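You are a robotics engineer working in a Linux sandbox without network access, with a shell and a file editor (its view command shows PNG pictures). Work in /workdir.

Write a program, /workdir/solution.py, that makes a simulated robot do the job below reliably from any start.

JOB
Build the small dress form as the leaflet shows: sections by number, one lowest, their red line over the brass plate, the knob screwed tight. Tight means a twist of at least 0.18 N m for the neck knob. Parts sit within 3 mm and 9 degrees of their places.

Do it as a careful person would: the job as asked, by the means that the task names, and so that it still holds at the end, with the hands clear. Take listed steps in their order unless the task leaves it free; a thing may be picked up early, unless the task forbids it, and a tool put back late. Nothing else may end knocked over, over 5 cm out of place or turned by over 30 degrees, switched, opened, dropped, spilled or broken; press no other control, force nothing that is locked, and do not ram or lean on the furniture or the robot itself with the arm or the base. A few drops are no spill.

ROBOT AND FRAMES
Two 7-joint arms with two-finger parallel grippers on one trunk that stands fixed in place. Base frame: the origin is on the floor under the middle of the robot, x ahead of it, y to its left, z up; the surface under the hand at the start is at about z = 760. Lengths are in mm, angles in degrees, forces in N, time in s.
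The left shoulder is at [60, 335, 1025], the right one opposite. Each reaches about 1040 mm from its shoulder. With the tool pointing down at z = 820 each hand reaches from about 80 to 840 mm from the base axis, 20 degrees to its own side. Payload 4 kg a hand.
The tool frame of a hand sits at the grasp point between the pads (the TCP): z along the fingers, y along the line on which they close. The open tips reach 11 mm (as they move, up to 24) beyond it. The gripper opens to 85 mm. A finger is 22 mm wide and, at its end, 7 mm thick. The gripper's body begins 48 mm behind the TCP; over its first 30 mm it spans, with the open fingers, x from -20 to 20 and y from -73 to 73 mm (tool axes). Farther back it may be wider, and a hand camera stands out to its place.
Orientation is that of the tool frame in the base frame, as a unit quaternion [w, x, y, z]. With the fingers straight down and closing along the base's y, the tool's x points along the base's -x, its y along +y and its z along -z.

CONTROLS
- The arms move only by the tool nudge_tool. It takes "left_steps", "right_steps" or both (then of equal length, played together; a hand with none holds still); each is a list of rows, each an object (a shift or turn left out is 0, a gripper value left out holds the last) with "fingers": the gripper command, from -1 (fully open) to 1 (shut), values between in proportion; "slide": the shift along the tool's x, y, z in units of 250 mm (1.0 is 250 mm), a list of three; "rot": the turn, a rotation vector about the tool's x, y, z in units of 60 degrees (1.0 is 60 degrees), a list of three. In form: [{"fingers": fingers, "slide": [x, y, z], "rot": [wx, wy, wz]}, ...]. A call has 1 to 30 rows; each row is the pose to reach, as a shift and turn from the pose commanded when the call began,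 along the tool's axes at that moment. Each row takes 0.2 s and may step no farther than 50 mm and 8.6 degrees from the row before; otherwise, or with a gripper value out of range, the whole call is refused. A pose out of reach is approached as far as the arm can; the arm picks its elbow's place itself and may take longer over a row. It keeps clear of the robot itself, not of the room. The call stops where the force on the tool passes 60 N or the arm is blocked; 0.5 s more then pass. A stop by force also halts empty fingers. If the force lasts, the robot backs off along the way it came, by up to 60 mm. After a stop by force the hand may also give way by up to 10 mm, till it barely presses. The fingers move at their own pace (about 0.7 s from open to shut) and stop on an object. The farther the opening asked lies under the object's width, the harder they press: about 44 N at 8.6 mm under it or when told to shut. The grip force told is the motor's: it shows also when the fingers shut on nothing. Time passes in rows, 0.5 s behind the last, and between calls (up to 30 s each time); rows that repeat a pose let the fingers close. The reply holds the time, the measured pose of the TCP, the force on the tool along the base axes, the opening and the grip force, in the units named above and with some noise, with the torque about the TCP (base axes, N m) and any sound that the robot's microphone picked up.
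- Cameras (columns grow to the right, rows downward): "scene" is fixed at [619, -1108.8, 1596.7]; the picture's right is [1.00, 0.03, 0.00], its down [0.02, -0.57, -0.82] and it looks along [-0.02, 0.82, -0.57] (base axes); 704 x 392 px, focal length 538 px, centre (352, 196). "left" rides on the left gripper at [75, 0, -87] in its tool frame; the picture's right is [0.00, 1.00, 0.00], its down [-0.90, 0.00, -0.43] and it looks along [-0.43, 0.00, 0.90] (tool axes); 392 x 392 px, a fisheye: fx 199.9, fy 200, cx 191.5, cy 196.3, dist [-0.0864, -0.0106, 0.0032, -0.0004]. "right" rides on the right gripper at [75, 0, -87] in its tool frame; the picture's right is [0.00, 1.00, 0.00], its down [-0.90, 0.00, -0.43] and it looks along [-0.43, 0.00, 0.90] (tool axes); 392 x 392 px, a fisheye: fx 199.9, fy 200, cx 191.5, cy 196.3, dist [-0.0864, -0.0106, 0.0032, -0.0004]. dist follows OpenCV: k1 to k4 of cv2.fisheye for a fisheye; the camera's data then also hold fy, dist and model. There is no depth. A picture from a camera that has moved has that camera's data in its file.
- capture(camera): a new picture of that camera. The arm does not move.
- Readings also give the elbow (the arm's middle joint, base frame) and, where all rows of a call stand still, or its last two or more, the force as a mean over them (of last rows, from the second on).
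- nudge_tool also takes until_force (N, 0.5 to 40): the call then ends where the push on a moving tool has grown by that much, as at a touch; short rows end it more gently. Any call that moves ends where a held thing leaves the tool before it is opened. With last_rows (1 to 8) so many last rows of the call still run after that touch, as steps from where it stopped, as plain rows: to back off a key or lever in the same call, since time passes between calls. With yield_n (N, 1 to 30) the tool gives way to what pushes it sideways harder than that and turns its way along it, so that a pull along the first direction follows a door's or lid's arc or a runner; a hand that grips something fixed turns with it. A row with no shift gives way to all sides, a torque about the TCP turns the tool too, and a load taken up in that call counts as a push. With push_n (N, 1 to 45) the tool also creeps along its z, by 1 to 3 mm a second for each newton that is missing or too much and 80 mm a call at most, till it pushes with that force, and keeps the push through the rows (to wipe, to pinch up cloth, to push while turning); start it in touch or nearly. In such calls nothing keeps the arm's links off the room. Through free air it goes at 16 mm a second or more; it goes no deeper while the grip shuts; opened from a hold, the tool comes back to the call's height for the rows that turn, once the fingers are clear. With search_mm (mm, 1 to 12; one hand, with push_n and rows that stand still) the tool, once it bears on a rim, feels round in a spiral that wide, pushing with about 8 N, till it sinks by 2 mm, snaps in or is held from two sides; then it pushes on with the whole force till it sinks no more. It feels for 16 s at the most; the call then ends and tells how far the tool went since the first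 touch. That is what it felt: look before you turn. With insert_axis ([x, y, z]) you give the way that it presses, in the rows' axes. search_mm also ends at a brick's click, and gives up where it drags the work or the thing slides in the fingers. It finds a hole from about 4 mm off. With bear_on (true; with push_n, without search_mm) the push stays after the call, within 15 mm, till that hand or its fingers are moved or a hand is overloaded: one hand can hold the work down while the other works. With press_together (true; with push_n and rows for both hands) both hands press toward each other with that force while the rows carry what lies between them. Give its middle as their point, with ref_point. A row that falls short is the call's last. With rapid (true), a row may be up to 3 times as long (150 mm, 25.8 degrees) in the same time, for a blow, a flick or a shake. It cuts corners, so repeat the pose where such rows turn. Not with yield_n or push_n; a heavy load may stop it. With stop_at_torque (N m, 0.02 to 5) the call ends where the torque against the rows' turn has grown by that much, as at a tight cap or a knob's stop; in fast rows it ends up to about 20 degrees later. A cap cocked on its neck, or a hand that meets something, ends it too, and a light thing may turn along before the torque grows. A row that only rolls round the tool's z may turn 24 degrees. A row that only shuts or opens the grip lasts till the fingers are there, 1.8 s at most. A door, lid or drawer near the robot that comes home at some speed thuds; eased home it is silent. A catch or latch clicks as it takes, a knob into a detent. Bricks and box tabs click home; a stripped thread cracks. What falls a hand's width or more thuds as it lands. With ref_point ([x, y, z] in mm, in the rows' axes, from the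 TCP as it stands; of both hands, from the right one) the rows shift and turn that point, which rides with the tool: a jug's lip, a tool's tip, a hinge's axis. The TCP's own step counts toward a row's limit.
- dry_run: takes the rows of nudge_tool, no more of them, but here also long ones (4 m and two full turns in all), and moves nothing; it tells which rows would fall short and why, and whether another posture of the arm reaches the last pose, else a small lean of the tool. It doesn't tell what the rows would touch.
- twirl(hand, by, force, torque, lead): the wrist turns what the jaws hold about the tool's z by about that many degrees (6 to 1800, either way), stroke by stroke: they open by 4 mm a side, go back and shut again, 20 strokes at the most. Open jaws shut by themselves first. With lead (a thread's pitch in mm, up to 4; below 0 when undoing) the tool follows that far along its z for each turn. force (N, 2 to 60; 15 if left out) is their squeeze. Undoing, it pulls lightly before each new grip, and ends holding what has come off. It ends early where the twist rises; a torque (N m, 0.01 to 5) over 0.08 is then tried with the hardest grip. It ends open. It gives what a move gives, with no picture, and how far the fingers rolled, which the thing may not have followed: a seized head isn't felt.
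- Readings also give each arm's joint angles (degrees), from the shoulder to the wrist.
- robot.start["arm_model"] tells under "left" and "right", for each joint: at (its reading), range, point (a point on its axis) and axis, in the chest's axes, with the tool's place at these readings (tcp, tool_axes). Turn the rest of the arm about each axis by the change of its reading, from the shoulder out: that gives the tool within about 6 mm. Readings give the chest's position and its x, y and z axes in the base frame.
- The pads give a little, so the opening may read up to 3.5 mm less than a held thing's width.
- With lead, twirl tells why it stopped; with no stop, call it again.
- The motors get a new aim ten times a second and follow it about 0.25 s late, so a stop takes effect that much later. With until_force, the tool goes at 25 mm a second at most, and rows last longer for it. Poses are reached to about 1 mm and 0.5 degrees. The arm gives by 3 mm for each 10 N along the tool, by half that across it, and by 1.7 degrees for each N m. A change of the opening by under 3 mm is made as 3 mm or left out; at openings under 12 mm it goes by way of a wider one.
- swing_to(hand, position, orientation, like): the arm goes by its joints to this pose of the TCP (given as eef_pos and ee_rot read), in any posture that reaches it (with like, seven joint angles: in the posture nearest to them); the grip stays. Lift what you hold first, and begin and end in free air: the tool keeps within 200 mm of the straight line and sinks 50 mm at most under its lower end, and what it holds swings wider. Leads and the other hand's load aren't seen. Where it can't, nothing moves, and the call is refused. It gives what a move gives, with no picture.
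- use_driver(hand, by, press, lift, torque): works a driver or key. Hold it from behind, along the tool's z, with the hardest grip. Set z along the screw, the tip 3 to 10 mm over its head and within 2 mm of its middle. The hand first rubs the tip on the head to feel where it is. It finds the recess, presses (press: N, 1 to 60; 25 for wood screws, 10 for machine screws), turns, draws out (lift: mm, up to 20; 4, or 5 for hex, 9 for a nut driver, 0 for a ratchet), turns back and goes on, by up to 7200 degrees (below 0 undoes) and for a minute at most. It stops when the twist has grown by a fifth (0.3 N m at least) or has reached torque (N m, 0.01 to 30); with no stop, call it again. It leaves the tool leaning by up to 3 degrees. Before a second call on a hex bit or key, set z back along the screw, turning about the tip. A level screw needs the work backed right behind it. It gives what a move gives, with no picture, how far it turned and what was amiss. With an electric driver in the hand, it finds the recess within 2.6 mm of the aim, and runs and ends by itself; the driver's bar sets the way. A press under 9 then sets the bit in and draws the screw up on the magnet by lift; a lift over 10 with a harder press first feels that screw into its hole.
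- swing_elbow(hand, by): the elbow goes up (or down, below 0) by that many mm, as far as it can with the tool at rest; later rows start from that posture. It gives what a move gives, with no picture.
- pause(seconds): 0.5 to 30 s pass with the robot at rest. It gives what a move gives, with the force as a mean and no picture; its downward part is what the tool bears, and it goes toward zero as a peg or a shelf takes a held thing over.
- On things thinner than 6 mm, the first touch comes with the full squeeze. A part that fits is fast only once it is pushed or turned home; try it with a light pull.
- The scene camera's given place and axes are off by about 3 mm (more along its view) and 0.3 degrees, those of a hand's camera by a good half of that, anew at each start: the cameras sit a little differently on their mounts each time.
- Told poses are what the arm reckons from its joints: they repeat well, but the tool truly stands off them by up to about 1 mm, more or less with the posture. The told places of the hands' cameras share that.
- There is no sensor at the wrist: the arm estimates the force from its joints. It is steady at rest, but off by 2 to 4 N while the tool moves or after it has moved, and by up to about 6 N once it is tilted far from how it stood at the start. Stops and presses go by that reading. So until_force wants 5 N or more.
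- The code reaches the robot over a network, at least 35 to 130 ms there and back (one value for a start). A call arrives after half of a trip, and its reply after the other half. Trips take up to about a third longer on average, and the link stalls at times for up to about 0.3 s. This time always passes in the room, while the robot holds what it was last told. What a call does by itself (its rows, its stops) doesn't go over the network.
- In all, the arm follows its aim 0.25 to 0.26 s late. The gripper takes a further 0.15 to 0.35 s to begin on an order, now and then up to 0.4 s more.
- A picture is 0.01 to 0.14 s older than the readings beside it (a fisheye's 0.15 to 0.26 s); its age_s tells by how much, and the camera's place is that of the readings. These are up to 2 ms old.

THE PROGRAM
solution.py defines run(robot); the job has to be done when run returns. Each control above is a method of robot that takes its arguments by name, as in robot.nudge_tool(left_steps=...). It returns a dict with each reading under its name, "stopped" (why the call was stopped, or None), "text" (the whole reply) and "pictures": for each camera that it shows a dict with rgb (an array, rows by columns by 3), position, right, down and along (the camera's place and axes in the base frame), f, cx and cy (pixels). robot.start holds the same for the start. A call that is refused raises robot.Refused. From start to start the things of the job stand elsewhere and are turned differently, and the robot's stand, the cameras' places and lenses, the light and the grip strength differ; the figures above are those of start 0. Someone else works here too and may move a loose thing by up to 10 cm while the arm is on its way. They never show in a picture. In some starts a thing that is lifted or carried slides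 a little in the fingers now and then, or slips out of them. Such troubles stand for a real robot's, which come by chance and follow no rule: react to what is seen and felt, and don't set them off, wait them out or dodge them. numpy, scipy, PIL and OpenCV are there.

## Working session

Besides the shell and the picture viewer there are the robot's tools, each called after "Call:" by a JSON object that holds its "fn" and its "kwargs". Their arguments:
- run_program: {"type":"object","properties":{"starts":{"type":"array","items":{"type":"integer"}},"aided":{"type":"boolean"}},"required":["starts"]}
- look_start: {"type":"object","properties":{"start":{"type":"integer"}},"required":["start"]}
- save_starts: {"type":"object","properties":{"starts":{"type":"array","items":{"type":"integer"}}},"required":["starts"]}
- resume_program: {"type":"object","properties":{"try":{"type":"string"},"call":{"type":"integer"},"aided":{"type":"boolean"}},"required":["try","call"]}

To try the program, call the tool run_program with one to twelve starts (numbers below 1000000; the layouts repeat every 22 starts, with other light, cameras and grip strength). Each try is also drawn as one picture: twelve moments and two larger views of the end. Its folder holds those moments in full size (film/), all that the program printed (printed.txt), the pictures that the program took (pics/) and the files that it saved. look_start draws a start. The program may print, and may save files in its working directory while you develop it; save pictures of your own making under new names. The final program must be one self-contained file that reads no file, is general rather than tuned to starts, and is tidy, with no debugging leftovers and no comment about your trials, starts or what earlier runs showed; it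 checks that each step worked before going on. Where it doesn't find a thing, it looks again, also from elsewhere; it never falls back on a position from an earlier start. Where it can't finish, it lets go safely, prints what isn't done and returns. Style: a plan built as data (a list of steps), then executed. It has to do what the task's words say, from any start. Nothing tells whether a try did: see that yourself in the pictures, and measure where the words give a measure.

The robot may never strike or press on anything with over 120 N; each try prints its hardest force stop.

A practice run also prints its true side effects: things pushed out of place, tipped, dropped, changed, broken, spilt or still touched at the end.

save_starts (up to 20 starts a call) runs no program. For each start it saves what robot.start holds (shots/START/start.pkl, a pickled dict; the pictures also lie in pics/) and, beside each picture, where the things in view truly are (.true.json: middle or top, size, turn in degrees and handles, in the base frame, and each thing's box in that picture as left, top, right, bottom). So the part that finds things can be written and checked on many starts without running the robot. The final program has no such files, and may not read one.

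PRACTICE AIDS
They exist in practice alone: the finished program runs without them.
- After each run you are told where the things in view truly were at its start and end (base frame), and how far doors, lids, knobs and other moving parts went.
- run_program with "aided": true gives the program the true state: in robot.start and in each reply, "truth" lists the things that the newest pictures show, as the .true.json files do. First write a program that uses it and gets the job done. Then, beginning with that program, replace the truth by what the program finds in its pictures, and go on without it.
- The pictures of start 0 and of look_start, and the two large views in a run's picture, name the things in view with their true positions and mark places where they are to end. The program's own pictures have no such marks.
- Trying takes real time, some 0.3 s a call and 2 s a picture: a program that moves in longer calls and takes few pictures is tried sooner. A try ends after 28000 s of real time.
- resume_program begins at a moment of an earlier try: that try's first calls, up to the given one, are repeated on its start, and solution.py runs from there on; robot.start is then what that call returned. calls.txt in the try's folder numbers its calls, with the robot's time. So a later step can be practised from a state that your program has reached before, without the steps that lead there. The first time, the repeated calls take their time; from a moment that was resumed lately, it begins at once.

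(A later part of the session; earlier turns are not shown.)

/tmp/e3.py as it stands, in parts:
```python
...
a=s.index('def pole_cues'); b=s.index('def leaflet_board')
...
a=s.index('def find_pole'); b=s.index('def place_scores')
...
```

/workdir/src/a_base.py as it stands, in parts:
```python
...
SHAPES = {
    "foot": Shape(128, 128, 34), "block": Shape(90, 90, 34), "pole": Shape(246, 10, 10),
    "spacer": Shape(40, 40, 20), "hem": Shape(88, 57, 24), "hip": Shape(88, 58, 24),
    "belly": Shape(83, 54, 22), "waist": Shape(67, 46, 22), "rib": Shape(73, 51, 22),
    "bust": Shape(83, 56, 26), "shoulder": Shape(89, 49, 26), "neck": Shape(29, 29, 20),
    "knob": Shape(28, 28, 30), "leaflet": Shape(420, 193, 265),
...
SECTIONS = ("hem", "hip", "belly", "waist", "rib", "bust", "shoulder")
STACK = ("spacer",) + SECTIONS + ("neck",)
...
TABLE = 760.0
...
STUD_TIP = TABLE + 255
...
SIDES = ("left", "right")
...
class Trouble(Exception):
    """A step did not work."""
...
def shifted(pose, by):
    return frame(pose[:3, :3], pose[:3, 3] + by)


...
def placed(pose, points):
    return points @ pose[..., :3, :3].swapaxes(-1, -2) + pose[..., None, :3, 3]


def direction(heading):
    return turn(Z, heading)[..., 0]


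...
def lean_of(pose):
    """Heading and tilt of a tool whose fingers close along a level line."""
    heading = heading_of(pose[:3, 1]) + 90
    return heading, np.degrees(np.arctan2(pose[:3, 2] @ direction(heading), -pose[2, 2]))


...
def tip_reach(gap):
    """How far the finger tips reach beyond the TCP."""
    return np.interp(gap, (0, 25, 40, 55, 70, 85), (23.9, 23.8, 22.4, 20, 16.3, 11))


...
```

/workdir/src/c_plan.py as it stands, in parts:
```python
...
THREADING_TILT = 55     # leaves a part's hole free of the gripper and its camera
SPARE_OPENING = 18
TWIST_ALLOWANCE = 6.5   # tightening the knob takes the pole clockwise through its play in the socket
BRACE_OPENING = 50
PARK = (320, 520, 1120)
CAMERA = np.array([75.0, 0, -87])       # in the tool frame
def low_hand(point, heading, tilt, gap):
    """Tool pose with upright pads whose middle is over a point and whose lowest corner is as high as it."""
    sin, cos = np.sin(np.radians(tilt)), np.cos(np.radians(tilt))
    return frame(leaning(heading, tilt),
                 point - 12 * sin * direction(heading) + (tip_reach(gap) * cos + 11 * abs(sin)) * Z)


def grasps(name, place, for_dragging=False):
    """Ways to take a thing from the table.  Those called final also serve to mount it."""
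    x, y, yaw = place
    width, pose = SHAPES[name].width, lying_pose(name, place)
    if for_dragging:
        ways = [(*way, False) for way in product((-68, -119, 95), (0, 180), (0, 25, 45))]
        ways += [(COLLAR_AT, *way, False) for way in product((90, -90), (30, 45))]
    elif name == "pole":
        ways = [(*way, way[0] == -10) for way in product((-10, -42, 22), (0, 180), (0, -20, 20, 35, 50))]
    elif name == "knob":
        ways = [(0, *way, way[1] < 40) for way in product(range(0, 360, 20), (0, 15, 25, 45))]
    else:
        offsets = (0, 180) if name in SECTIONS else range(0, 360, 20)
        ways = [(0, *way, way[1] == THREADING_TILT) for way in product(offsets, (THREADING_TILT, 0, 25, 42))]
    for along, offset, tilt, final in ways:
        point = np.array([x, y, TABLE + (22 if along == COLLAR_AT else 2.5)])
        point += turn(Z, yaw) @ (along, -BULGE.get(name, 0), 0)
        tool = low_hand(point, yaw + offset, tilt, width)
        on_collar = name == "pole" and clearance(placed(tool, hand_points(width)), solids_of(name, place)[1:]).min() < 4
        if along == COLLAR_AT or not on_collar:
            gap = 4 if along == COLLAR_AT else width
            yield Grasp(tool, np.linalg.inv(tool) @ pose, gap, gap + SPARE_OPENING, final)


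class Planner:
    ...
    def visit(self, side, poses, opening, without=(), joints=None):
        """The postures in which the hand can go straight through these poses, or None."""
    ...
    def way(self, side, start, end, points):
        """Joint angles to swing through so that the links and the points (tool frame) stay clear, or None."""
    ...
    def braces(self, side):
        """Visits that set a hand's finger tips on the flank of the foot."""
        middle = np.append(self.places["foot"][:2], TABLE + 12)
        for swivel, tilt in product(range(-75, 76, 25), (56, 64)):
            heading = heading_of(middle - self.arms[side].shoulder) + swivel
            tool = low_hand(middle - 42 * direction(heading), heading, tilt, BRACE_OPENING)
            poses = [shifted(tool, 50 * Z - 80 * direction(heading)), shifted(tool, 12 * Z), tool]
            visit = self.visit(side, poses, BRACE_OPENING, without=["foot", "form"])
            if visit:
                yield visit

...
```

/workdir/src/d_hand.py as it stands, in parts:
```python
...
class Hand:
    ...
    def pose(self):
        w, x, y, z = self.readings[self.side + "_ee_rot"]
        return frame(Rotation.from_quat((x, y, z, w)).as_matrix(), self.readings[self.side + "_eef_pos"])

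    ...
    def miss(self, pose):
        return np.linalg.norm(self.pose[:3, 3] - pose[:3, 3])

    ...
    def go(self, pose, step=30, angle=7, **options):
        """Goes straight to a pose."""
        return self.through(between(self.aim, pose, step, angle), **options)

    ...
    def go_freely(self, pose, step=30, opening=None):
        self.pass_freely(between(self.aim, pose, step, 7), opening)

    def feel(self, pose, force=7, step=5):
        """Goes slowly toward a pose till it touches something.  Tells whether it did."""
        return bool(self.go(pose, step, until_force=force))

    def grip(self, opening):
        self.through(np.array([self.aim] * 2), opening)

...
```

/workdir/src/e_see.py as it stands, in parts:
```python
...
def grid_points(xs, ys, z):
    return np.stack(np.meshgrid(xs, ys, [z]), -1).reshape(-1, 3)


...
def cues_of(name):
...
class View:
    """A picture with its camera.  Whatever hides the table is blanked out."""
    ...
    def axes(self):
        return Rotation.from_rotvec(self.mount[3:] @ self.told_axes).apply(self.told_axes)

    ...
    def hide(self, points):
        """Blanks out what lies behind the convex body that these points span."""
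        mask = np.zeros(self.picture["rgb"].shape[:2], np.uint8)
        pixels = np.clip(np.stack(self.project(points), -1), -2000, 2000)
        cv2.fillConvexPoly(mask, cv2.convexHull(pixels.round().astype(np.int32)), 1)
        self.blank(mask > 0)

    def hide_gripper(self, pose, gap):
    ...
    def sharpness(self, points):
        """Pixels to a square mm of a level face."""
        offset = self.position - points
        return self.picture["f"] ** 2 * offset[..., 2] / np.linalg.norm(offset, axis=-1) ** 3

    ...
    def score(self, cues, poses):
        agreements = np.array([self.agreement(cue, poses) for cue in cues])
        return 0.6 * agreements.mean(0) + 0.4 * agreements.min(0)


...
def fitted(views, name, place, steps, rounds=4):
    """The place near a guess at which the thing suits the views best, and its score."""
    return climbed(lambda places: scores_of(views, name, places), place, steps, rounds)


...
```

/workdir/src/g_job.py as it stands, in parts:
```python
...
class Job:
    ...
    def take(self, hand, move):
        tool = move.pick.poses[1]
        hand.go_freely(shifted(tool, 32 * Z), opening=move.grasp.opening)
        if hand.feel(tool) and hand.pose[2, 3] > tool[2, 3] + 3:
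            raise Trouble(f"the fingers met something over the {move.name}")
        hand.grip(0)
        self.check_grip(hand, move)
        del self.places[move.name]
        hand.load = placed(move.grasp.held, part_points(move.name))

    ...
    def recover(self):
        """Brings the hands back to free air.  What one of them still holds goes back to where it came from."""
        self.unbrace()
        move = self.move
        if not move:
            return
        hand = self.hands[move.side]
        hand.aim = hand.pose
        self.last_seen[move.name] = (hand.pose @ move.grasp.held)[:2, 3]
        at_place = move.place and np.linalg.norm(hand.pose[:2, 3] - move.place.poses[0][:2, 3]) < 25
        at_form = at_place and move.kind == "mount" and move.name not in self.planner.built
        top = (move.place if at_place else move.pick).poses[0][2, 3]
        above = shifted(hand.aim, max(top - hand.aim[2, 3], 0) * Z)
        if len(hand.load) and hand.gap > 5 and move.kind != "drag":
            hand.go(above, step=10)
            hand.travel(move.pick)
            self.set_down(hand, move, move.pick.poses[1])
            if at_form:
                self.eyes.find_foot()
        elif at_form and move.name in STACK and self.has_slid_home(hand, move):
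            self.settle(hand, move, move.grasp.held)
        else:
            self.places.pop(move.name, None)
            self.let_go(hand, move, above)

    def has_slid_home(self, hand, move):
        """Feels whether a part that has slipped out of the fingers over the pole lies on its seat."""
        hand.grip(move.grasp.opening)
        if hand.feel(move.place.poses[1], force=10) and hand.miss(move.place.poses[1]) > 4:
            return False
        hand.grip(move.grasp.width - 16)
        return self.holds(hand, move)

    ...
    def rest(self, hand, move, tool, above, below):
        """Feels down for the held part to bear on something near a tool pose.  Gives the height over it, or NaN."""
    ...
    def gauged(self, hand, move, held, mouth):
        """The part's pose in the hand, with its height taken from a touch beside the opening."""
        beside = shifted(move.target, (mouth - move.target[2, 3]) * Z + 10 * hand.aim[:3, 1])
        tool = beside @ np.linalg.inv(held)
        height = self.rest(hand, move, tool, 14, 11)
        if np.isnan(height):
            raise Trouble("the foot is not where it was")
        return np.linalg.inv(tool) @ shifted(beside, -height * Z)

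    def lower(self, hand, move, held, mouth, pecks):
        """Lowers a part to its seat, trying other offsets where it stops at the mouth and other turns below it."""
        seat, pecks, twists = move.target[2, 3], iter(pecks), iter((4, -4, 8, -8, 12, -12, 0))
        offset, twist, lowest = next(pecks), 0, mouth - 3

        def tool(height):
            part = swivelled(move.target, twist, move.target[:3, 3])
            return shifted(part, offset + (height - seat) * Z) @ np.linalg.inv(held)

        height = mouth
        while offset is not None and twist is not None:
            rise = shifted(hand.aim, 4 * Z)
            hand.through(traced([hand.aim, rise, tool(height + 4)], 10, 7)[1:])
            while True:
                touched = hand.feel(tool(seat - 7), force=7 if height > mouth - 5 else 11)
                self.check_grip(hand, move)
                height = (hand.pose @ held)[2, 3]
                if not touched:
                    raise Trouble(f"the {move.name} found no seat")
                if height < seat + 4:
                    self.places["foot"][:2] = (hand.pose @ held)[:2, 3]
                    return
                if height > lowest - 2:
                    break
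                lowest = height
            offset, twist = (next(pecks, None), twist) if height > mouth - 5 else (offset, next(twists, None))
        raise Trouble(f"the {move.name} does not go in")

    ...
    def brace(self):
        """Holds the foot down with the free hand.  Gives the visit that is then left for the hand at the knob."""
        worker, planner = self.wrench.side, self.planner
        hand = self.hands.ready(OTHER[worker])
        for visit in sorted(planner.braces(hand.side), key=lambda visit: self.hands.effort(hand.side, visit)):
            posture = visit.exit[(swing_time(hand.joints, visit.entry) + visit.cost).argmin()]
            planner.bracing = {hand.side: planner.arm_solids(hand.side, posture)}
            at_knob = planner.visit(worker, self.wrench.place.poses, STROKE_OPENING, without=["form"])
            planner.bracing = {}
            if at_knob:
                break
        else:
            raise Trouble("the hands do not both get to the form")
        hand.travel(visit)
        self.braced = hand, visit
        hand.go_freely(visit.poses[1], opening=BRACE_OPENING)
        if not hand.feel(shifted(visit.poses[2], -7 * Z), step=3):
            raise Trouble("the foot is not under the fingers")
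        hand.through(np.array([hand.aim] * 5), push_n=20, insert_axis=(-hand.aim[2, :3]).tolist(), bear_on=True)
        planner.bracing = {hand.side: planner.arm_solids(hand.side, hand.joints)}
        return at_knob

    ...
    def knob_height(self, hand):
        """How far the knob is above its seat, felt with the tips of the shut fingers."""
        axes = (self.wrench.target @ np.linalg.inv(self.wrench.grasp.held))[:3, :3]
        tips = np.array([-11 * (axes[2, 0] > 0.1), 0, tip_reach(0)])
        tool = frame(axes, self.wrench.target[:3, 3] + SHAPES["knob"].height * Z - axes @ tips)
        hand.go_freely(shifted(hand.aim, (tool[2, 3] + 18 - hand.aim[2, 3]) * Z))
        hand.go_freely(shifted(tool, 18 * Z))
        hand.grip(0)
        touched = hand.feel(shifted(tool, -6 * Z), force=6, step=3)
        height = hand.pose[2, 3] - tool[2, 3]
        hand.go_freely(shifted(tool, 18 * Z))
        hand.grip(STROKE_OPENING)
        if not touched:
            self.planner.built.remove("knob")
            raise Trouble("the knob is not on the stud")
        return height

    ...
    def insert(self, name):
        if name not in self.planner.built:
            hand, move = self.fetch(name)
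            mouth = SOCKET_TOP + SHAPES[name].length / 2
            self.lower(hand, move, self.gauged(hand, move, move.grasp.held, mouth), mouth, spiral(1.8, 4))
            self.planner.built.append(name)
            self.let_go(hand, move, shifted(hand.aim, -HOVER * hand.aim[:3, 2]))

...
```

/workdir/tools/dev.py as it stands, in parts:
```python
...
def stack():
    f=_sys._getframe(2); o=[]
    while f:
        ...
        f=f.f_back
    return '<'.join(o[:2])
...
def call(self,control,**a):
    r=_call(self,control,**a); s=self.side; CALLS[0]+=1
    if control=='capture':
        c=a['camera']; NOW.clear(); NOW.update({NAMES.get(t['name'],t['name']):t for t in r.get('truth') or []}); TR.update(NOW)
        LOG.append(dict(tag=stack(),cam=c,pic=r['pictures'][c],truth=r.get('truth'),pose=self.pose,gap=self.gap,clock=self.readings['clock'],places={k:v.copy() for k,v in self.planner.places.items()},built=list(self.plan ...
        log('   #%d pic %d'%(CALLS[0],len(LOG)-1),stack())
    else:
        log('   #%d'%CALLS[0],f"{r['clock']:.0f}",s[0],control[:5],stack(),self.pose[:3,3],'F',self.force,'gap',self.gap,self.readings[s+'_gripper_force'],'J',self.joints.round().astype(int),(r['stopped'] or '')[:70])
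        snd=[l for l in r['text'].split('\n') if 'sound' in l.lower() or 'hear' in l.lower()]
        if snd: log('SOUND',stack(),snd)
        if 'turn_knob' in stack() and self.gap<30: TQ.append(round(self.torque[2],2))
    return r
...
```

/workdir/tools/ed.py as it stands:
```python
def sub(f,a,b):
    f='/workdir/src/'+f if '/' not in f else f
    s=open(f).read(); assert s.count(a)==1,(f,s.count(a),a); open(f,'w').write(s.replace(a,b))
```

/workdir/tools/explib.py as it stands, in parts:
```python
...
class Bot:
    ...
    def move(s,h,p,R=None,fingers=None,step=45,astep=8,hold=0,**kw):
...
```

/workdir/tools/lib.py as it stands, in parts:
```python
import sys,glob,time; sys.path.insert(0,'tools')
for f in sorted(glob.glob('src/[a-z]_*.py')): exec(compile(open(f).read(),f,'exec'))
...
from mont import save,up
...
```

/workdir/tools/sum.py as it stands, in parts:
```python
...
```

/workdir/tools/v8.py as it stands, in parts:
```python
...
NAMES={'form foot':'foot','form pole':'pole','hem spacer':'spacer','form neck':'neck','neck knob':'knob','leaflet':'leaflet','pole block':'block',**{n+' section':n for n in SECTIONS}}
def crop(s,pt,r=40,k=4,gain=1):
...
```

Call:
{"fn": "run_program", "kwargs": {"starts": [25,28,29,30,32,34], "aided": true}}

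```text
start 25: the program ran to its end; ended at 867 s after 376 calls; force stops 0; side effects: none; picture: runs/036_start25/film.png
truly, at the start (base frame, mm): form foot middle [528.0, -11.0, 777.0], turned -14.0 degrees; form pole middle [765.0, 25.0, 770.0], turned 23.0 degrees; hem spacer middle [934.0, -129.0, 770.0], turned -39.0 degrees; hem section middle [473.0, 204.0, 772.0], turned -72.0 degrees; hip section middle [605.0, -180.0, 772.0], turned -26.0 degrees; belly section middle [669.0, 206.0, 771.0], turned -65.0 degrees; waist section middle [672.0, -280.0, 771.0], turned -59.0 degrees; rib section middle [426.0, 101.0, 771.0], turned 13.0 degrees; bust section middle [475.0, 362.0, 773.0], turned 6.0 degrees; shoulder section middle [571.0, 152.0, 773.0], turned -52.0 degrees; form neck middle [793.0, -109.0, 770.0], turned 153.0 degrees; neck knob middle [732.0, -185.0, 775.0], turned -33.0 degrees; leaflet middle [843.0, 330.0, 893.0], turned -63.0 degrees
truly, at the end (base frame, mm): form foot middle [528.0, -11.0, 777.0], turned -14.0 degrees; form pole middle [528.0, -11.0, 892.0], turned -19.0 degrees; hem spacer middle [527.0, -12.0, 808.0], turned -17.0 degrees; hem section middle [528.0, -11.0, 830.0], turned -14.0 degrees; hip section middle [528.0, -11.0, 854.0], turned -15.0 degrees; belly section middle [528.0, -11.0, 877.0], turned -17.0 degrees; waist section middle [528.0, -11.0, 899.0], turned -15.0 degrees; rib section middle [527.0, -12.0, 921.0], turned -17.0 degrees; bust section middle [527.0, -15.0, 945.0], turned -17.0 degrees; shoulder section middle [527.0, -12.0, 971.0], turned -15.0 degrees; form neck middle [528.0, -11.0, 994.0], turned 159.0 degrees; neck knob middle [528.0, -11.0, 1019.0], turned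 34.0 degrees
Trouble at 'screw knob': the right arm was stopped: stopped (left hand): the held thing left the tool; the commanded pose is now the measured one.
The dress form is built.

start 28: the program ran to its end; ended at 846 s after 423 calls; force stops 0; side effects: none; picture: runs/036_start28/film.png
truly, at the start (base frame, mm): form foot middle [674.0, 10.0, 777.0], turned 138.0 degrees; form pole middle [770.0, -95.0, 770.0], turned 106.0 degrees; hem spacer middle [868.0, -118.0, 770.0], turned -119.0 degrees; hem section middle [353.0, 234.0, 772.0], turned -73.0 degrees; hip section middle [581.0, -278.0, 772.0], turned 53.0 degrees; belly section middle [584.0, 209.0, 771.0], turned -61.0 degrees; waist section middle [685.0, -347.0, 771.0], turned 58.0 degrees; rib section middle [439.0, 110.0, 771.0], turned 170.0 degrees; bust section middle [482.0, 298.0, 773.0], turned 118.0 degrees; shoulder section middle [538.0, 136.0, 773.0], turned 136.0 degrees; form neck middle [461.0, -73.0, 770.0], turned 159.0 degrees; neck knob middle [733.0, -211.0, 775.0], turned -57.0 degrees; leaflet middle [808.0, 295.0, 893.0], turned -63.0 degrees
truly, at the end (base frame, mm): form foot middle [672.0, 8.0, 777.0], turned 135.0 degrees; form pole middle [700.0, 146.0, 790.0], turned 97.0 degrees; hem spacer middle [705.0, 63.0, 788.0], turned -16.0 degrees; hem section middle [704.0, 85.0, 788.0], turned -177.0 degrees; hip section middle [702.0, 109.0, 789.0], turned -177.0 degrees; belly section middle [701.0, 132.0, 789.0], turned -177.0 degrees; waist section middle [700.0, 154.0, 790.0], turned -177.0 degrees; rib section middle [698.0, 176.0, 789.0], turned -176.0 degrees; bust section middle [697.0, 200.0, 788.0], turned -176.0 degrees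; shoulder section middle [538.0, 138.0, 773.0], turned 137.0 degrees; form neck middle [461.0, -73.0, 770.0], turned 159.0 degrees; neck knob middle [733.0, -211.0, 775.0], turned -57.0 degrees
Trouble at 'thread belly': the belly does not go in.
Trouble at 'thread shoulder': the shoulder found no seat.
Trouble at 'thread shoulder': the foot is not where it was.
Trouble at 'thread shoulder': the foot is not where it was.
Trouble at 'thread shoulder': the foot is not where it was.
Trouble at 'thread shoulder': the foot is not where it was.
Trouble at 'thread shoulder': the foot is not where it was.
Not done: thread shoulder, thread neck, screw knob

start 29: the program ran to its end; ended at 1026 s after 456 calls; force stops 0; side effects: none; picture: runs/036_start29/film.png
truly, at the start (base frame, mm): form foot middle [585.0, -11.0, 777.0], turned 125.0 degrees; form pole middle [982.0, -114.0, 770.0], turned 99.0 degrees; hem spacer middle [951.0, 0.0, 770.0], turned -135.0 degrees; hem section middle [335.0, 192.0, 772.0], turned -90.0 degrees; hip section middle [586.0, -222.0, 772.0], turned -19.0 degrees; belly section middle [625.0, 184.0, 771.0], turned -66.0 degrees; waist section middle [675.0, -347.0, 771.0], turned -6.0 degrees; rib section middle [438.0, 52.0, 771.0], turned -59.0 degrees; bust section middle [542.0, 310.0, 773.0], turned -42.0 degrees; shoulder section middle [489.0, 201.0, 773.0], turned -64.0 degrees; form neck middle [737.0, -34.0, 770.0], turned 99.0 degrees; neck knob middle [709.0, -156.0, 775.0], turned 70.0 degrees
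truly, at the end (base frame, mm): form foot middle [585.0, -11.0, 777.0], turned 125.0 degrees; form pole middle [585.0, -11.0, 892.0], turned 32.0 degrees; hem spacer middle [585.0, -11.0, 808.0], turned -144.0 degrees; hem section middle [585.0, -11.0, 830.0], turned 126.0 degrees; hip section middle [585.0, -11.0, 854.0], turned 125.0 degrees; belly section middle [585.0, -11.0, 877.0], turned 126.0 degrees; waist section middle [585.0, -11.0, 899.0], turned 125.0 degrees; rib section middle [586.0, -10.0, 921.0], turned 125.0 degrees; bust section middle [588.0, -9.0, 945.0], turned 124.0 degrees; shoulder section middle [586.0, -10.0, 971.0], turned 123.0 degrees; form neck middle [585.0, -11.0, 994.0], turned 122.0 degrees; neck knob middle [585.0, -11.0, 1019.0], turned 70.0 degrees
Trouble at 'screw knob': the left arm was stopped: stopped (right hand): the held thing left the tool; the commanded pose is now the measured one.
Trouble at 'screw knob': the left arm was stopped: stopped (right hand): the held thing left the tool; the commanded pose is now the measured one.
The dress form is built.

start 30: the program ran to its end; ended at 1049 s after 483 calls; force stops 0; side effects: none; picture: runs/036_start30/film.png
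truly, at the start (base frame, mm): form foot middle [562.0, 121.0, 777.0], turned -22.0 degrees; form pole middle [601.0, -74.0, 770.0], turned -50.0 degrees; hem spacer middle [568.0, -224.0, 770.0], turned -168.0 degrees; hem section middle [364.0, 284.0, 772.0], turned 111.0 degrees; hip section middle [490.0, -56.0, 772.0], turned 75.0 degrees; belly section middle [608.0, 276.0, 771.0], turned -68.0 degrees; waist section middle [675.0, -169.0, 771.0], turned 173.0 degrees; rib section middle [402.0, 48.0, 771.0], turned -64.0 degrees; bust section middle [522.0, 395.0, 773.0], turned -58.0 degrees; shoulder section middle [491.0, 277.0, 773.0], turned -45.0 degrees; form neck middle [846.0, 38.0, 770.0], turned -79.0 degrees; neck knob middle [621.0, -8.0, 775.0], turned -48.0 degrees; leaflet middle [808.0, 366.0, 893.0], turned -63.0 degrees
truly, at the end (base frame, mm): form foot middle [562.0, 121.0, 777.0], turned -23.0 degrees; form pole middle [561.0, 121.0, 892.0], turned 63.0 degrees; hem spacer middle [562.0, 121.0, 808.0], turned -113.0 degrees; hem section middle [562.0, 121.0, 830.0], turned -22.0 degrees; hip section middle [562.0, 121.0, 854.0], turned -24.0 degrees; belly section middle [562.0, 121.0, 877.0], turned -24.0 degrees; waist section middle [561.0, 121.0, 899.0], turned -24.0 degrees; rib section middle [561.0, 120.0, 921.0], turned -26.0 degrees; bust section middle [560.0, 118.0, 945.0], turned -25.0 degrees; shoulder section middle [561.0, 120.0, 971.0], turned -25.0 degrees; form neck middle [562.0, 121.0, 994.0], turned -118.0 degrees; neck knob middle [562.0, 121.0, 1019.0], turned -42.0 degrees
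Trouble at 'screw knob': the knob does not go onto the stud.
Trouble at 'screw knob': the knob is not on the stud.
Trouble at 'screw knob': the knob is not between the fingers.
Trouble at 'screw knob': the knob is not between the fingers.
Trouble at 'screw knob': the knob is not between the fingers.
Trouble at 'screw knob': the knob is not between the fingers.
Not done: screw knob

start 32: the program ran to its end; ended at 874 s after 400 calls; force stops 0; side effects: none; picture: runs/036_start32/film.png
truly, at the start (base frame, mm): form foot middle [689.0, 35.0, 777.0], turned -79.0 degrees; form pole middle [718.0, -149.0, 775.0], turned 139.0 degrees; hem spacer middle [493.0, 1.0, 770.0], turned 136.0 degrees; hem section middle [418.0, 275.0, 772.0], turned -70.0 degrees; hip section middle [552.0, -90.0, 772.0], turned -53.0 degrees; belly section middle [657.0, 221.0, 771.0], turned -68.0 degrees; waist section middle [607.0, -248.0, 771.0], turned -156.0 degrees; rib section middle [445.0, 124.0, 771.0], turned -171.0 degrees; bust section middle [573.0, 349.0, 773.0], turned -34.0 degrees; shoulder section middle [538.0, 238.0, 773.0], turned -67.0 degrees; form neck middle [821.0, 79.0, 770.0], turned -88.0 degrees; neck knob middle [647.0, -111.0, 775.0], turned -140.0 degrees; leaflet middle [843.0, 330.0, 893.0], turned -63.0 degrees; pole block middle [768.0, -186.0, 777.0], turned -51.0 degrees
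truly, at the end (base frame, mm): form foot middle [689.0, 36.0, 777.0], turned -79.0 degrees; form pole middle [689.0, 36.0, 892.0], turned 97.0 degrees; hem spacer middle [689.0, 36.0, 808.0], turned 101.0 degrees; hem section middle [689.0, 35.0, 830.0], turned -78.0 degrees; hip section middle [689.0, 35.0, 854.0], turned -79.0 degrees; belly section middle [689.0, 36.0, 877.0], turned -80.0 degrees; waist section middle [689.0, 35.0, 899.0], turned -79.0 degrees; rib section middle [688.0, 36.0, 921.0], turned -82.0 degrees; bust section middle [686.0, 35.0, 945.0], turned -80.0 degrees; shoulder section middle [688.0, 35.0, 971.0], turned -80.0 degrees; form neck middle [689.0, 36.0, 994.0], turned -84.0 degrees; neck knob middle [689.0, 36.0, 1019.0], turned -103.0 degrees
Trouble at 'thread rib': the rib found no seat.
The dress form is built.

start 34: the program ran to its end; ended at 893 s after 386 calls; force stops 0; side effects: none; picture: runs/036_start34/film.png
truly, at the start (base frame, mm): form foot middle [709.0, -31.0, 777.0], turned -48.0 degrees; form pole middle [651.0, -155.0, 770.0], turned 54.0 degrees; hem spacer middle [786.0, -116.0, 770.0], turned -20.0 degrees; hem section middle [337.0, 110.0, 772.0], turned 180.0 degrees; hip section middle [459.0, -224.0, 772.0], turned 126.0 degrees; belly section middle [595.0, 114.0, 771.0], turned -79.0 degrees; waist section middle [586.0, -309.0, 771.0], turned 156.0 degrees; rib section middle [386.0, 13.0, 771.0], turned 34.0 degrees; bust section middle [490.0, 273.0, 773.0], turned -53.0 degrees; shoulder section middle [462.0, 68.0, 773.0], turned -30.0 degrees; form neck middle [485.0, -105.0, 770.0], turned 17.0 degrees; neck knob middle [674.0, -212.0, 775.0], turned -29.0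 degrees; leaflet middle [773.0, 260.0, 893.0], turned -63.0 degrees; pole block middle [790.0, -303.0, 777.0], turned -63.0 degrees
truly, at the end (base frame, mm): form foot middle [709.0, -32.0, 777.0], turned -48.0 degrees; form pole middle [709.0, -32.0, 892.0], turned 37.0 degrees; hem spacer middle [709.0, -31.0, 808.0], turned -51.0 degrees; hem section middle [709.0, -32.0, 830.0], turned -48.0 degrees; hip section middle [709.0, -32.0, 854.0], turned -50.0 degrees; belly section middle [709.0, -32.0, 877.0], turned -49.0 degrees; waist section middle [709.0, -32.0, 899.0], turned -48.0 degrees; rib section middle [708.0, -32.0, 921.0], turned -48.0 degrees; bust section middle [706.0, -34.0, 945.0], turned -49.0 degrees; shoulder section middle [708.0, -32.0, 971.0], turned -49.0 degrees; form neck middle [709.0, -32.0, 994.0], turned 37.0 degrees; neck knob middle [709.0, -32.0, 1019.0], turned 37.0 degrees
Trouble at 'thread waist': the right hand did not arrive: stopped in row 5 (right hand): the held thing left the tool; the commanded pose is now the measured one.
Trouble at 'thread waist': the right hand did not arrive: None.
Trouble at 'thread waist': the right hand did not arrive: stopped in row 4 (right hand): the held thing left the tool; the commanded pose is now the measured one.
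Trouble at 'thread waist': the right hand did not arrive: None.
The dress form is built.
```

```bash
cd /workdir && python3 tools/sum.py 036
```

```text
036_start25 grip 31.4 pol:s g4.2 pol spa hem hip bel wai:s wai(3,0) rib bus:s bus sho nec <<the right arm was stopped: stopped (left hand): the >> 6.9 tq -0.0 tq 0.06 0.23 0.05 0.04 -0.06 0.0 -0.07 -0.2 tq 0.0 -0.07 0.43 0.33 0.28 0.22 0.35
036_start28 grip 35.3 pol:s pol spa hem hip:s hip bel:s <<the belly does not go in>> FOOT [672.8  10.2 137.2] [0.8 2.2 2.2] bel wai:s wai rib bus <<the shoulder found no seat>> SOUND travel<recover ['heard: thud'] FOOT [670.5  10.  137.2] [-1.5  2.   2.2] <<the foot is not where it was>> FOOT [670.5  10.  137.2] [-1.5  2.   2.2] <<the foot is not where it was>> FOOT [670.5  10.  137.2] [-1.5  2.   2.2] <<the foot is not where it was>> FOOT [670.5  10.  137.2] [-1.5  2.   2.2] <<the foot is not where it was>> FOOT [670.5  10.  137.2] [-1.5  2.   2.2] <<the foot is not where it was>> FOOT [670.5  10.  137.2] [-1.5  2.   2.2]
036_start29 grip 36.5 pol:d pol:s g2.9 pol ? spa g5.8 hem hip:s hip bel:s bel wai:s g-5.8 wai rib bus:s bus sho:s sho nec <<the left arm was stopped: stopped (right hand): the >> <<the left arm was stopped: stopped (right hand): the >> 7.3 tq -0.1 tq 0.28 0.35 0.25 0.21 0.29 0.22 0.38 -0.0 tq 0.22 0.38 0.43 0.47 0.42 0.28 0.49
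036_start30 grip 43.6 pol spa hem hip bel:s bel(4,0) wai:s wai(3,0) rib bus(4,0) sho nec(3,0) <<the knob does not go onto the stud>> FOOT [557.6 125.  337.5] [-4.4  4.  -0.5] ? 7.5 tq 0.4 tq -0.08 -0.09 0.04 0.08 -0.08 0.2 0.28 <<the knob is not on the stud>> ? ? ? ? ? ? ? ? <<the knob is not between the fingers>> ? ? <<the knob is not between the fingers>> ? ? <<the knob is not between the fingers>> ? ? <<the knob is not between the fingers>>
036_start32 grip 43.4 pol:d ? pol:s pol spa hem hip bel:s bel wai:s wai <<the rib found no seat>> FOOT [688.1  38.1 280.9] [-0.9  3.1 -0.1] rib bus sho nec 6.8 tq -0.0 tq 0.17 -0.01 0.23 0.22 0.12 0.12 0.23 -0.2 tq 0.12 0.23 0.4 0.25 0.38 0.47 0.5
036_start34 grip 40.5 pol spa hem:s hem hip bel wai:s <<the right hand did not arrive: stopped in row 5 (rig>> <<the right hand did not arrive: None>> wai:s <<the right hand did not arrive: stopped in row 4 (rig>> <<the right hand did not arrive: None>> wai:s wai rib bus sho nec 6.9 tq -0.2 tq 0.38 0.27 0.28 0.33 0.34 0.4 0.17 -0.3 tq 0.4 0.17 0.43 0.47 0.38 0.36 0.45
```

```bash
cd /workdir && awk '/MOVE shoulder mount/{c++} c==1' runs/036_start28/log.txt | cut -c1-150 | sed -n '9,26p'
```

```text
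   #284 596 l nudge thread [528.2 143.6 854. ] F [ 0.5 -0.4  2.7] gap 46.3 34.6 J [-12  42 -19 137  34 -45  11] 
   #285 600 l nudge travel<thread [ 663.2   16.8 1074. ] F [ 0.  -0.7  2.3] gap 45.5 32.2 J [-17  36 -57  95  51  13 -22] 
   #286 pic 41 in_hand<thread
REFIT score 0.82
INHAND shoulder change [-0.5  0.  -0. ] 0.0 err [-2.   1.5  0.2] (np.float64(1.4), 2)
   #287 601 l nudge rest<gauged [ 656.3    8.7 1052.9] F [ 0.2 -0.3  4. ] gap 45.5 32.5 J [-12  34 -50  98  52   8 -25] 
   #288 603 l nudge rest<gauged [ 657.6    8.2 1039.6] F [-0.2 -0.3  4.5] gap 45.5 32.3 J [-10  34 -45  99  53   4 -27] stopped in row 8 (left hand): 
GAUGED shoulder -1.1
   #289 604 l nudge lower<thread [ 663.4   17.6 1043.2] F [-0.2  0.   3.7] gap 45.5 32.4 J [-13  35 -49  98  53   6 -25] 
   #290 608 l nudge lower<thread [663.6  17.4 998.7] F [ 0.3 -0.5  3.6] gap 45.5 32.1 J [ -4  34 -34 102  51  -4 -26] stopped in row 12 (left hand): t
   #291 609 l nudge lower<thread [664.   16.3 982.7] F [ 1.2  0.9 10.7] gap 45.5 31.6 J [  2  34 -25 104  47 -10 -24] 
TROUBLE the shoulder found no seat
   #292 612 l nudge recover [ 663.7   16.2 1067.5] F [-0.1 -0.9  3.5] gap 45.5 31.9 J [-16  35 -54  96  49  11 -21] 
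   #293 613 l swing travel<recover [ 782.1  194.  1160.5] F [-0.6  0.6  5.7] gap 45.5 31.7 J [-18  28 -37  88  57   6 -16] 
SOUND travel<recover ['heard: thud']
   #294 617 l swing travel<recover [528.1 143.9 853.5] F [ 1.2 -1.3  2.9] gap 45.5 32.2 J [-12  42 -19 137  34 -45  11] 
   #295 618 l nudge set_down<recover [528.3 143.8 798.6] F [-0.2 -0.5  4.2] gap 45.5 32.1 J [-10  53 -16 136  32 -54  18] 
   #296 619 l nudge set_down<recover [528.7 143.7 785.7] F [ 0.6 -0.8  5.1] gap 45.5 32.0 J [ -9  56 -15 136  32 -56  20] stopped in row 4 (left hand)
```

```bash
cd /workdir && c() { sed 's/ nudge / /; s/gap //; s/  */ /g' | cut -c1-${1:-128}; }; awk '/MOVE belly mount/{c++} c==1' runs/036_start28/log.txt | c | sed -n '11,26p'; echo; awk '/MOVE waist stage/{c++} c==1' runs/036_start34/log.txt | c | sed -n '1,1p;4,20p'
```

```text
 #159 pic 28 in_hand<thread
REFIT score 0.86
INHAND belly change [ 0.1 -0. 0. ] 0.0 err [-2.2 2.7 0.2] (np.float64(0.4), 0)
 #160 351 l rest<gauged [ 658.8 9.8 1052.1] F [ 0.7 -0.6 3.1] 52.8 34.7 J [ -9 32 -44 98 26 5 0] 
 #161 354 l rest<gauged [ 659.2 9.4 1038.5] F [-0.1 -1.7 4.3] 52.8 34.7 J [ -8 33 -42 99 26 2 -1] stopped in row 8 (left hand): 
GAUGED belly -0.4
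 #162 354 l lower<thread [ 665.7 17.5 1042.4] F [ 0.1 -1.4 2.7] 52.8 34.7 J [-11 34 -45 98 26 5 1] 
 #163 361 l lower<thread [664.5 17.4 892.2] F [-0.1 0. 4.9] 52.8 34.7 J [ 2 45 -25 106 24 -19 5] 
 #164 362 l lower<thread [666.8 16.9 895. ] F [ 1.1 -1.5 6.9] 50.7 28.1 J [ 2 45 -25 106 24 -20 5] stopped in row 2 (left hand):
 #165 363 l lower<thread [666. 16.4 895.5] F [ 0.3 -0.3 4. ] 50.7 28.1 J [ 3 44 -24 106 23 -20 5] stopped in row 3 (left hand): 
 #166 364 l lower<thread [664. 17.1 898.3] F [ 1.4 -1.6 2.9] 50.7 28.1 J [ 7 42 -20 108 17 -20 5] 
 #167 366 l lower<thread [665.4 16.5 895.4] F [ 1.2 -1.7 5.7] 50.7 28.1 J [ 7 43 -20 108 17 -22 5] stopped in row 4 (left hand):
 #168 367 l lower<thread [664.6 17.7 897.5] F [ 2.6 -3.9 0.9] 50.7 28.3 J [ -4 46 -32 104 30 -14 5] 
 #169 368 l lower<thread [665.9 17.7 895.9] F [ 2.2 -1.7 5.4] 50.7 28.1 J [ -4 47 -31 104 30 -15 5] stopped in row 4 (left hand)
 #170 370 l lower<thread [663.7 16.7 896.7] F [ 3.7 -2.3 2.8] 50.7 28.4 J [ 14 41 -13 109 9 -23 5] 
 #171 371 l lower<thread [664.9 16.6 895.5] F [ 1.4 -0.7 6.1] 50.7 27.5 J [ 14 42 -13 109 9 -24 5] stopped in row 4 (left hand):

MOVE waist stage right [-24. 0.]
 #145 pic 27 corrected<thread
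NOTICE waist True [ 0.5 -0.3 0. ] wrong: []
 #146 342 r take<thread [ 586.7 -309.4 815.5] F [0.1 0.3 0.9] 64.4 0.0 J [ 12 44 16 88 -14 50 -14] 
 #147 344 r take<thread [ 586.1 -309.2 783.7] F [ 1.7 -0.3 -0.6] 64.4 0.1 J [ 11 47 15 89 -15 46 -14] 
 #148 346 r take<thread [ 586.2 -309.1 784.2] F [ 1.6 -0.4 -0.5] 45.5 39.8 J [ 11 47 15 89 -15 46 -14] 
 #149 348 r thread [ 586.1 -309.6 853.9] F [ 1.3 -1.8 -0.7] 28.7 1.4 J [ 12 40 17 86 -13 55 -15] stopped in row 5 (right hand): 
TROUBLE the right hand did not arrive: stopped in row 5 (right hand): the held thing left the tool; the commanded pose is now th
 #150 349 r recover [ 586.2 -309.5 854.1] F [ 1.4 -1.8 -0.8] 0.0 32.3 J [ 12 40 17 86 -13 55 -15] 
 #151 350 r travel<recover [ 586.2 -309.5 854.1] F [ 1.4 -1.8 -0.9] 0.0 32.2 J [ 12 40 17 86 -13 55 -15] 
 #152 351 r set_down<recover [ 586.9 -309.3 805.8] F [-1.4 1.9 12.9] 0.0 30.2 J [ 11 45 15 88 -14 49 -14] 
 #153 352 r set_down<recover [ 586.9 -309.3 805.8] F [-4.6 1.7 27.2] 0.0 30.0 J [ 11 45 16 88 -14 49 -15] 
TROUBLE the right hand did not arrive: None
 #154 354 r let_go<recover [ 586.5 -309.3 805.6] F [ 1.6 0.1 -0.3] 64.1 0.1 J [ 11 45 15 88 -14 49 -15] 
 #155 355 r let_go<recover [ 585.9 -310.2 840.4] F [3.3 0.2 0.4] 63.5 0.0 J [ 12 42 16 87 -13 53 -16] 
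 #156 357 r let_go<recover [ 586.2 -310.2 840.4] F [ 1.5 -0.5 0.7] 84.7 0.0 J [ 12 42 16 86 -13 54 -15] 
 #157 359 r swing travel<search [ 531.9 -311.8 960.4] F [ 1.5 0.5 -1. ] 84.7 0.1 J [ 2 17 0 105 0 43 1] 
 #158 pic 28 search<thread
```

```bash
cd /workdir && c() { sed 's/ nudge / /; s/gap //; s/  */ /g; s/J \[.*\]//' | cut -c1-${1:-100}; }; awk '/MOVE knob mount/{c++} c==1' runs/036_start30/log.txt | grep 'stopped\|INHAND\|NOTICE' | c | head -24;  grep -B4 'not on the stud' runs/036_start30/log.txt | c; grep -B7 -A3 'TROUBLE the left arm' runs/036_start29/log.txt | c | head -11
```

```text
NOTICE knob True [-1.3 2.6 -0. ] wrong: []
INHAND knob change [-17. 0. 0.] 0.0 err [-20. 8.1 -0. ] (np.float64(-0.2), 0)
 #292 606 l set_down<recover [619.7 -5.8 786.2] F [-1.2 -0.3 0.8] 28.1 42.4  stopped in row 4 (left 
 #410 922 r knob_height<screw [ 563.7 128. 1078.3] F [-1.8 -0.8 1. ] 0.0 34.5  
 #411 924 r knob_height<screw [ 563.5 128.4 1059.9] F [-0.8 -1.4 6.6] 0.0 34.7  
 #412 925 r knob_height<screw [ 563.6 127.8 1077.3] F [-1.2 -2.3 1.5] 0.0 34.2  
 #413 926 r knob_height<screw [ 563.4 127.9 1078.1] F [-1.1 -2.2 1.2] 39.9 0.1  
TROUBLE the knob is not on the stud
 #358 756 l swing travel<park [ 319.4 519.5 1120.3] F [-1.5 0.3 1.5] 84.7 0.1  
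 #359 762 r swing travel<brace [ 619.5 -137.8 842.8] F [-1.1 -1.3 2.5] 85.3 0.0  
 #360 763 r brace<screw [596.5 -61.2 804.2] F [-1.6 -1.9 2.6] 50.5 0.0  
 #361 765 r brace<screw [597.4 -60.9 794.3] F [-1.2 -0.9 3.4] 50.5 0.2  stopped in row 7 (right hand
 #362 766 r brace<screw [597.3 -61.4 794.4] F [-3.4 -3.1 19.9] 47.6 5.6  
 #363 769 l swing travel<screw [ 487.6 385.5 1144. ] F [-2.7 -2. 1.4] 84.7 0.1  
 #364 770 l swing travel<screw [ 488.2 384.8 1143.5] F [-2.5 -1.5 1.5] 84.7 0.0  stopped (right hand
TROUBLE the left arm was stopped: stopped (right hand): the held thing left the tool; the commanded 
 #365 771 l swing travel<park [ 478.1 398. 1142.2] F [-1.3 -1.6 0.7] 84.7 0.0  stopped (right hand):
TROUBLE the left arm was stopped: stopped (right hand): the held thing left the tool; the commanded 
 #366 773 l swing travel<park [ 319.5 519.9 1120.1] F [-2.5 -1.5 0.9] 84.7 0.1  
```

```bash
cd /workdir && cat > tools/v13.py <<'E'
exec(open('tools/v8.py').read().split("if __name__")[0])
ims=[]
for f in sorted(glob.glob('runs/03[3-9]*/shots.pkl')):
    for i,s in enumerate(pickle.load(open(f,'rb'))):
        if s['tag'].startswith('in_hand') and s['move'][0]=='knob':
            v=View(s['cam'],s['pic'],s['mounts'][s['cam']]); v.hide_gripper(s['pose'],s['gap']); pose=s['pose']@s['move'][1]
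            v.hide(placed(pose, grid_points((-6, 6), (-6, 6), 0)))
            h=direction(lean_of(s['pose'])[0]); t=[t for t in s['truth'] if t['name']=='neck knob']
            sc=[v.score(cues_of('knob'),shifted(pose,k*h)[None])[0] for k in range(-18,13,3)]
            print(f[5:-10],round(lean_of(s['pose'])[1]),t and round((t[0]['centre']-pose[:3,3])@h,1),(np.array(sc)*100).round().astype(int))
            ims.append(crop(s,pose[:3,3]+10*Z,60,2,1.3))
cv2.imwrite('view/a.png',np.hstack(ims[-6:])[...,::-1])
E
python3 tools/v13.py
```

```text
033_start0 25 1.1 [ 1  6  1  2 35 55 75 32 -2 10  3]
033_start4 15 -1.7 [-5  5 15 39 37 53 54 35  5 20 24]
033_start5 25 1.4 [ -3   2  -1   4  45  49  73  39   2   1 -14]
033_start9 15 -1.4 [16 13 18 38 32 14 39 45  1  6 -4]
034_start0 25 1.0 [  2   5   2   5  41  43  72  33  18   0 -21]
035_start0 25 -1.8 [  3   2   2  35  43  60  19 -19   0   4 -14]
036_start25 15 -1.3 [ 6  6 10 35 31 22 55 38 17 22 16]
036_start29 25 1.1 [ 1 -2 -1  5 45 61 77 51 10  6 -1]
036_start30 0 4.5 [27 38 23  7 28 30 33 19 37 20 10]
036_start30 15 0.7 [ 5  1  1 16 37 41 59 70 36 19 17]
036_start32 25 -0.3 [ 3  3  1 23 36 49 76 33 21 18 -3]
036_start34 25 -2.5 [  8   3   3  23  45  56  76  15   2   2 -28]
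```

View /workdir/view/a.png

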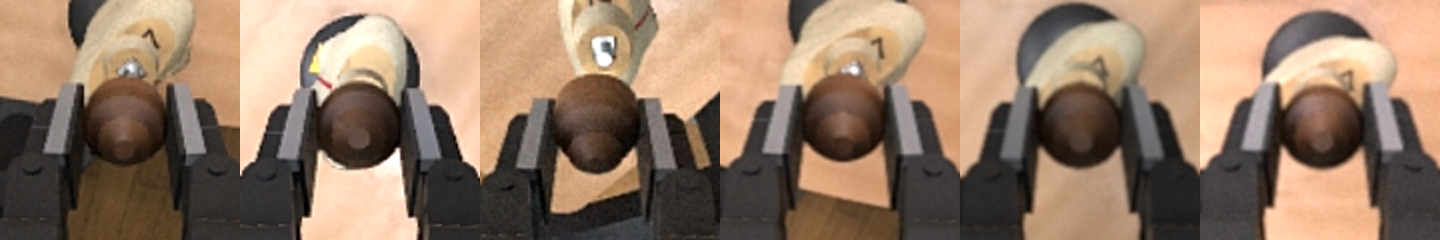

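```bash
cd /workdir && cat > /tmp/e5.py <<'E'
import sys; sys.path.insert(0,'tools')
from ed import sub
sub('c_plan.py','''        ways = [(0, *way, way[1] < 40) for way in product(range(0, 360, 20), (0, 15, 25, 45))]''',
'''        ways = [(0, *way, way[1] == KNOB_TILT) for way in product(range(0, 360, 20), (KNOB_TILT, 0, 45))]''')
sub('c_plan.py','''SPARE_OPENING = 18
''','''KNOB_TILT = 25
SPARE_OPENING = 18
''')
sub('c_plan.py','''BRACE_OPENING = 50
''','')
sub('c_plan.py','''        """Visits that set a hand's finger tips on the flank of the foot."""''','''        """Visits that set the tips of a hand's shut fingers on the flank of the foot."""''')
sub('c_plan.py','''low_hand(middle - 42 * direction(heading), heading, tilt, BRACE_OPENING)''','''low_hand(middle - 51 * direction(heading), heading, tilt, 0)''')
sub('c_plan.py','''self.visit(side, poses, BRACE_OPENING, without''','''self.visit(side, poses, 0, without''')
sub('g_job.py','''hand.go_freely(visit.poses[1], opening=BRACE_OPENING)
        if not hand.feel(shifted(visit.poses[2], -7 * Z), step=3):''','''hand.grip(0)
        hand.go_freely(visit.poses[1])
        if not hand.feel(shifted(visit.poses[2], -9 * Z), step=3):''')
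sub('g_job.py','push_n=20,','push_n=28,')
sub('d_hand.py','''        return bool(self.go(pose, step, until_force=force))''','''        return bool(self.go(pose, step, until_force=force)) or self.miss(pose) > 3''')
sub('g_job.py','''        if len(hand.load) and hand.gap > 5 and move.kind != "drag":
''','''        threaded = at_form and move.name in STACK and (hand.pose @ move.grasp.held)[2, 3] < STUD_TIP - 20
        if len(hand.load):
            hand.grip(0)
        if len(hand.load) and hand.gap > 5 and move.kind != "drag" and not threaded:
''')
sub('g_job.py','''What one of them still holds goes back to where it came from."""''','''What one of them still holds goes back to where it came from,
        unless it is on the pole, which it would draw out of the socket."""''')
sub('g_job.py','''"""Feels whether a part that has slipped out of the fingers over the pole lies on its seat."""''','''"""Opens the hand at the pole and feels whether the part then lies on its seat."""''')
sub('g_job.py','''                touched = hand.feel(tool(seat - 7), force=7 if height > mouth - 5 else 11)
''','''                hand.feel(tool(seat - 14), force=7 if height > mouth - 5 else 11)
''')
sub('g_job.py','''                if not touched:
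                    raise Trouble(f"the {move.name} found no seat")
                if height < seat + 4:''','''                if height < seat - 8:
                    raise Trouble(f"the {move.name} found no seat")
                if height < seat + 8:''')
sub('g_job.py','''        tips = np.array([-11 * (axes[2, 0] > 0.1), 0, tip_reach(0)])''','''        tips = np.array([-11, 0, tip_reach(0)])''')
sub('g_job.py','''        touched = hand.feel(shifted(tool, -6 * Z), force=6, step=3)
        height''','''        hand.feel(shifted(tool, -10 * Z), force=6, step=3)
        height''')
sub('g_job.py','''        if not touched:
            self.planner.built.remove''','''        if height < -5:
            self.planner.built.remove''')
sub('g_job.py','height = self.rest(hand, move, tool, 14, 11)','height = self.rest(hand, move, tool, 14, 14)')
sub('/workdir/tools/dev.py',"        if 'turn_knob' in stack() and self.gap<30","        if 'turn_knob' in stack() and self.gap<30 and not self.parked")
E
python3 /tmp/e5.py; grep 'MOVE.*mount\|INHAND\|SEATED' runs/036_start30/log.txt | sed 's/(np.float.*//; s/change//' | cut -c1-75 | sed 's/INHAND [a-z]*//; s/SEATED [a-z]*/ S/' | tr '\n' ' ' | sed 's/MOVE/\n/g; s/  */ /g' | head -11
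```

```text
 pole mount right [40. 20.] S [-1. -0.6 0.1] 
 spacer mount right [-70. 55.] [-0.4 0. -0. ] 0.0 err [-1.9 2. 0.4] S [-2. -0.4 -0.2] 
 hem mount right [111. 55.] [ 3. -0. -0.] 0.0 err [0.1 1.2 1.6] S [ 1.2 -0. -0.1] 
 hip mount right [75. 55.] [2. 0. 0.] 0.0 err [-0.1 0.9 0.4] S [ 0.1 -0.2 -0.1] 
 belly mount left [-30. 55.] [0.2 0. 0. ] 0.0 err [-6.4 2. -0.5] S [-4.2 1.8 -0. ] 
 waist mount right [30. 55.] [-0.4 0. -0. ] 0.0 err [-1.1 1.3 -0.4] S [ 2.8 -0.1 -0. ] 
 rib mount right [-64. 55.] [ 1.1 0. -0. ] 0.0 err [-1. 1.8 -0.4] S [ 0.3 -0.8 -0.4] 
 bust mount left [-58. 55.] [-1. 0. -0.] 0.0 err [-5. 4.6 0.1] S [-3.8 -0.2 -0. ] 
 shoulder mount left [-46. 55.] [-0.7 0. -0. ] 0.0 err [-6.8 1.3 0.5] S [-0.1 -0.3 -0.1] 
 neck mount left [-37. 55.] [-1.8 0. 0. ] 0.0 err [-2.6 5.3 0.6] S [ 1.3 3.1 -0.3] 
```

```bash
cd /workdir && cat > tools/v14.py <<'E'
exec(open('tools/v8.py').read().split("if __name__")[0])
for f in sorted(glob.glob('runs/%s*/shots.pkl'%sys.argv[1])):
    L=pickle.load(open(f,'rb')); m=L[-1]['mounts']; o=[]
    for side in SIDES:
        A=[];b=[]
        for s in L:
            if s['cam']!=side or not s['truth']: continue
            if not s['tag'].startswith(('corrected','survey')) or 'leaflet' not in s['places']: continue
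            v=View(s['cam'],s['pic'],np.zeros(6)); v.hide_gripper(s['pose'],s['gap'])
            for t in s['truth']:
                n=NAMES.get(t['name'])
                if n in SECTIONS and n!='bust' and n not in s['built'] and t['centre'][2]<775 and v.sharpness(np.array(t['centre'],float))>.5:
                    T=np.array([*t['centre'][:2],t['yaw']],float); p,sc=fitted([v],n,T,(2,2,1))
                    if sc>.75:
                        sight=np.append(p[:2],TABLE+SHAPES[n].height)-v.position; on=(np.eye(3)-np.outer(sight,Z)/sight[2])[:2]
                        A.append(np.hstack([on@np.vstack([v.axes,np.cross(v.axes,sight)]).T,np.eye(2)])); b.append(T[:2]-p[:2])
        n=len(A); A.append(np.diag(.7/np.array([3]*3+[.005]*3+[2,2]))); b.append(np.zeros(8))
        x=np.linalg.lstsq(np.vstack(A),np.concatenate(b))[0]; k=[1]*3+[573]*3
        o.append(f"{side[0]} n{n}/{sum(s['cam']==side and s['tag'].startswith('survey') for s in L)} est {m[side]*k} fit {x[:6]*k}")
    print(f[9:-10],*o)
E
python3 tools/v14.py 036 | sed 's/  */ /g'
```

```text
start25 l n7/1 est [-0.4 -0. -0.2 -1.6 2.4 -0.9] fit [ 2.3 -0.7 0.1 1.1 0.2 1.4] r n3/17 est [ 1. 1.3 -0.5 0.1 0.2 -1.6] fit [ 1.7 0.6 -1.1 -0.3 0.5 -0.6]
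start28 l n4/1 est [ 0.6 2.9 -0.3 -1.2 1.8 1.6] fit [ 1.8 1.9 1.2 -0.3 0.4 0.6] r n14/16 est [ 0.3 2.8 0.3 -1.5 0.4 -0.9] fit [0.2 2.8 1.2 1.1 0.2 2.1]
start29 l n5/1 est [-2. 3.2 0. -0.4 5.1 -0.5] fit [ 1.2 2.3 -0.2 -0.1 0.5 2.7] r n8/16 est [-0.1 0.1 0.2 -0.6 -1.3 -0.4] fit [-0.7 -0.2 0.5 0.6 0.1 1.4]
start30 l n5/1 est [-1.6 3.7 -0.9 2. 6.5 0. ] fit [ 3.5 -1.6 -0.9 0.5 2.2 0.2] r n6/17 est [ 1.7 0.9 -1.1 0.1 0.5 -0.5] fit [ 1.8 0.8 0.2 -0.4 1. 2. ]
start32 l n10/1 est [-0.4 -1.2 -1.2 -1. -2.1 -2.5] fit [-1.2 -2.1 -1.1 -0.1 2.6 0.8] r n1/17 est [-0.8 2.3 2.7 -0.6 3.3 -1.7] fit [-1.5 1.7 0. -0.5 -0.4 -0. ]
start34 l n6/1 est [-0.7 -0.5 -1.6 -2.8 -2.2 -1.7] fit [-0.6 0.2 -0.6 -0.2 0. 0.4] r n7/16 est [ 0.5 2.7 -1.7 -0.2 1.2 0.4] fit [ 0.8 1.9 -1.2 -0.7 0.2 0.5]
```

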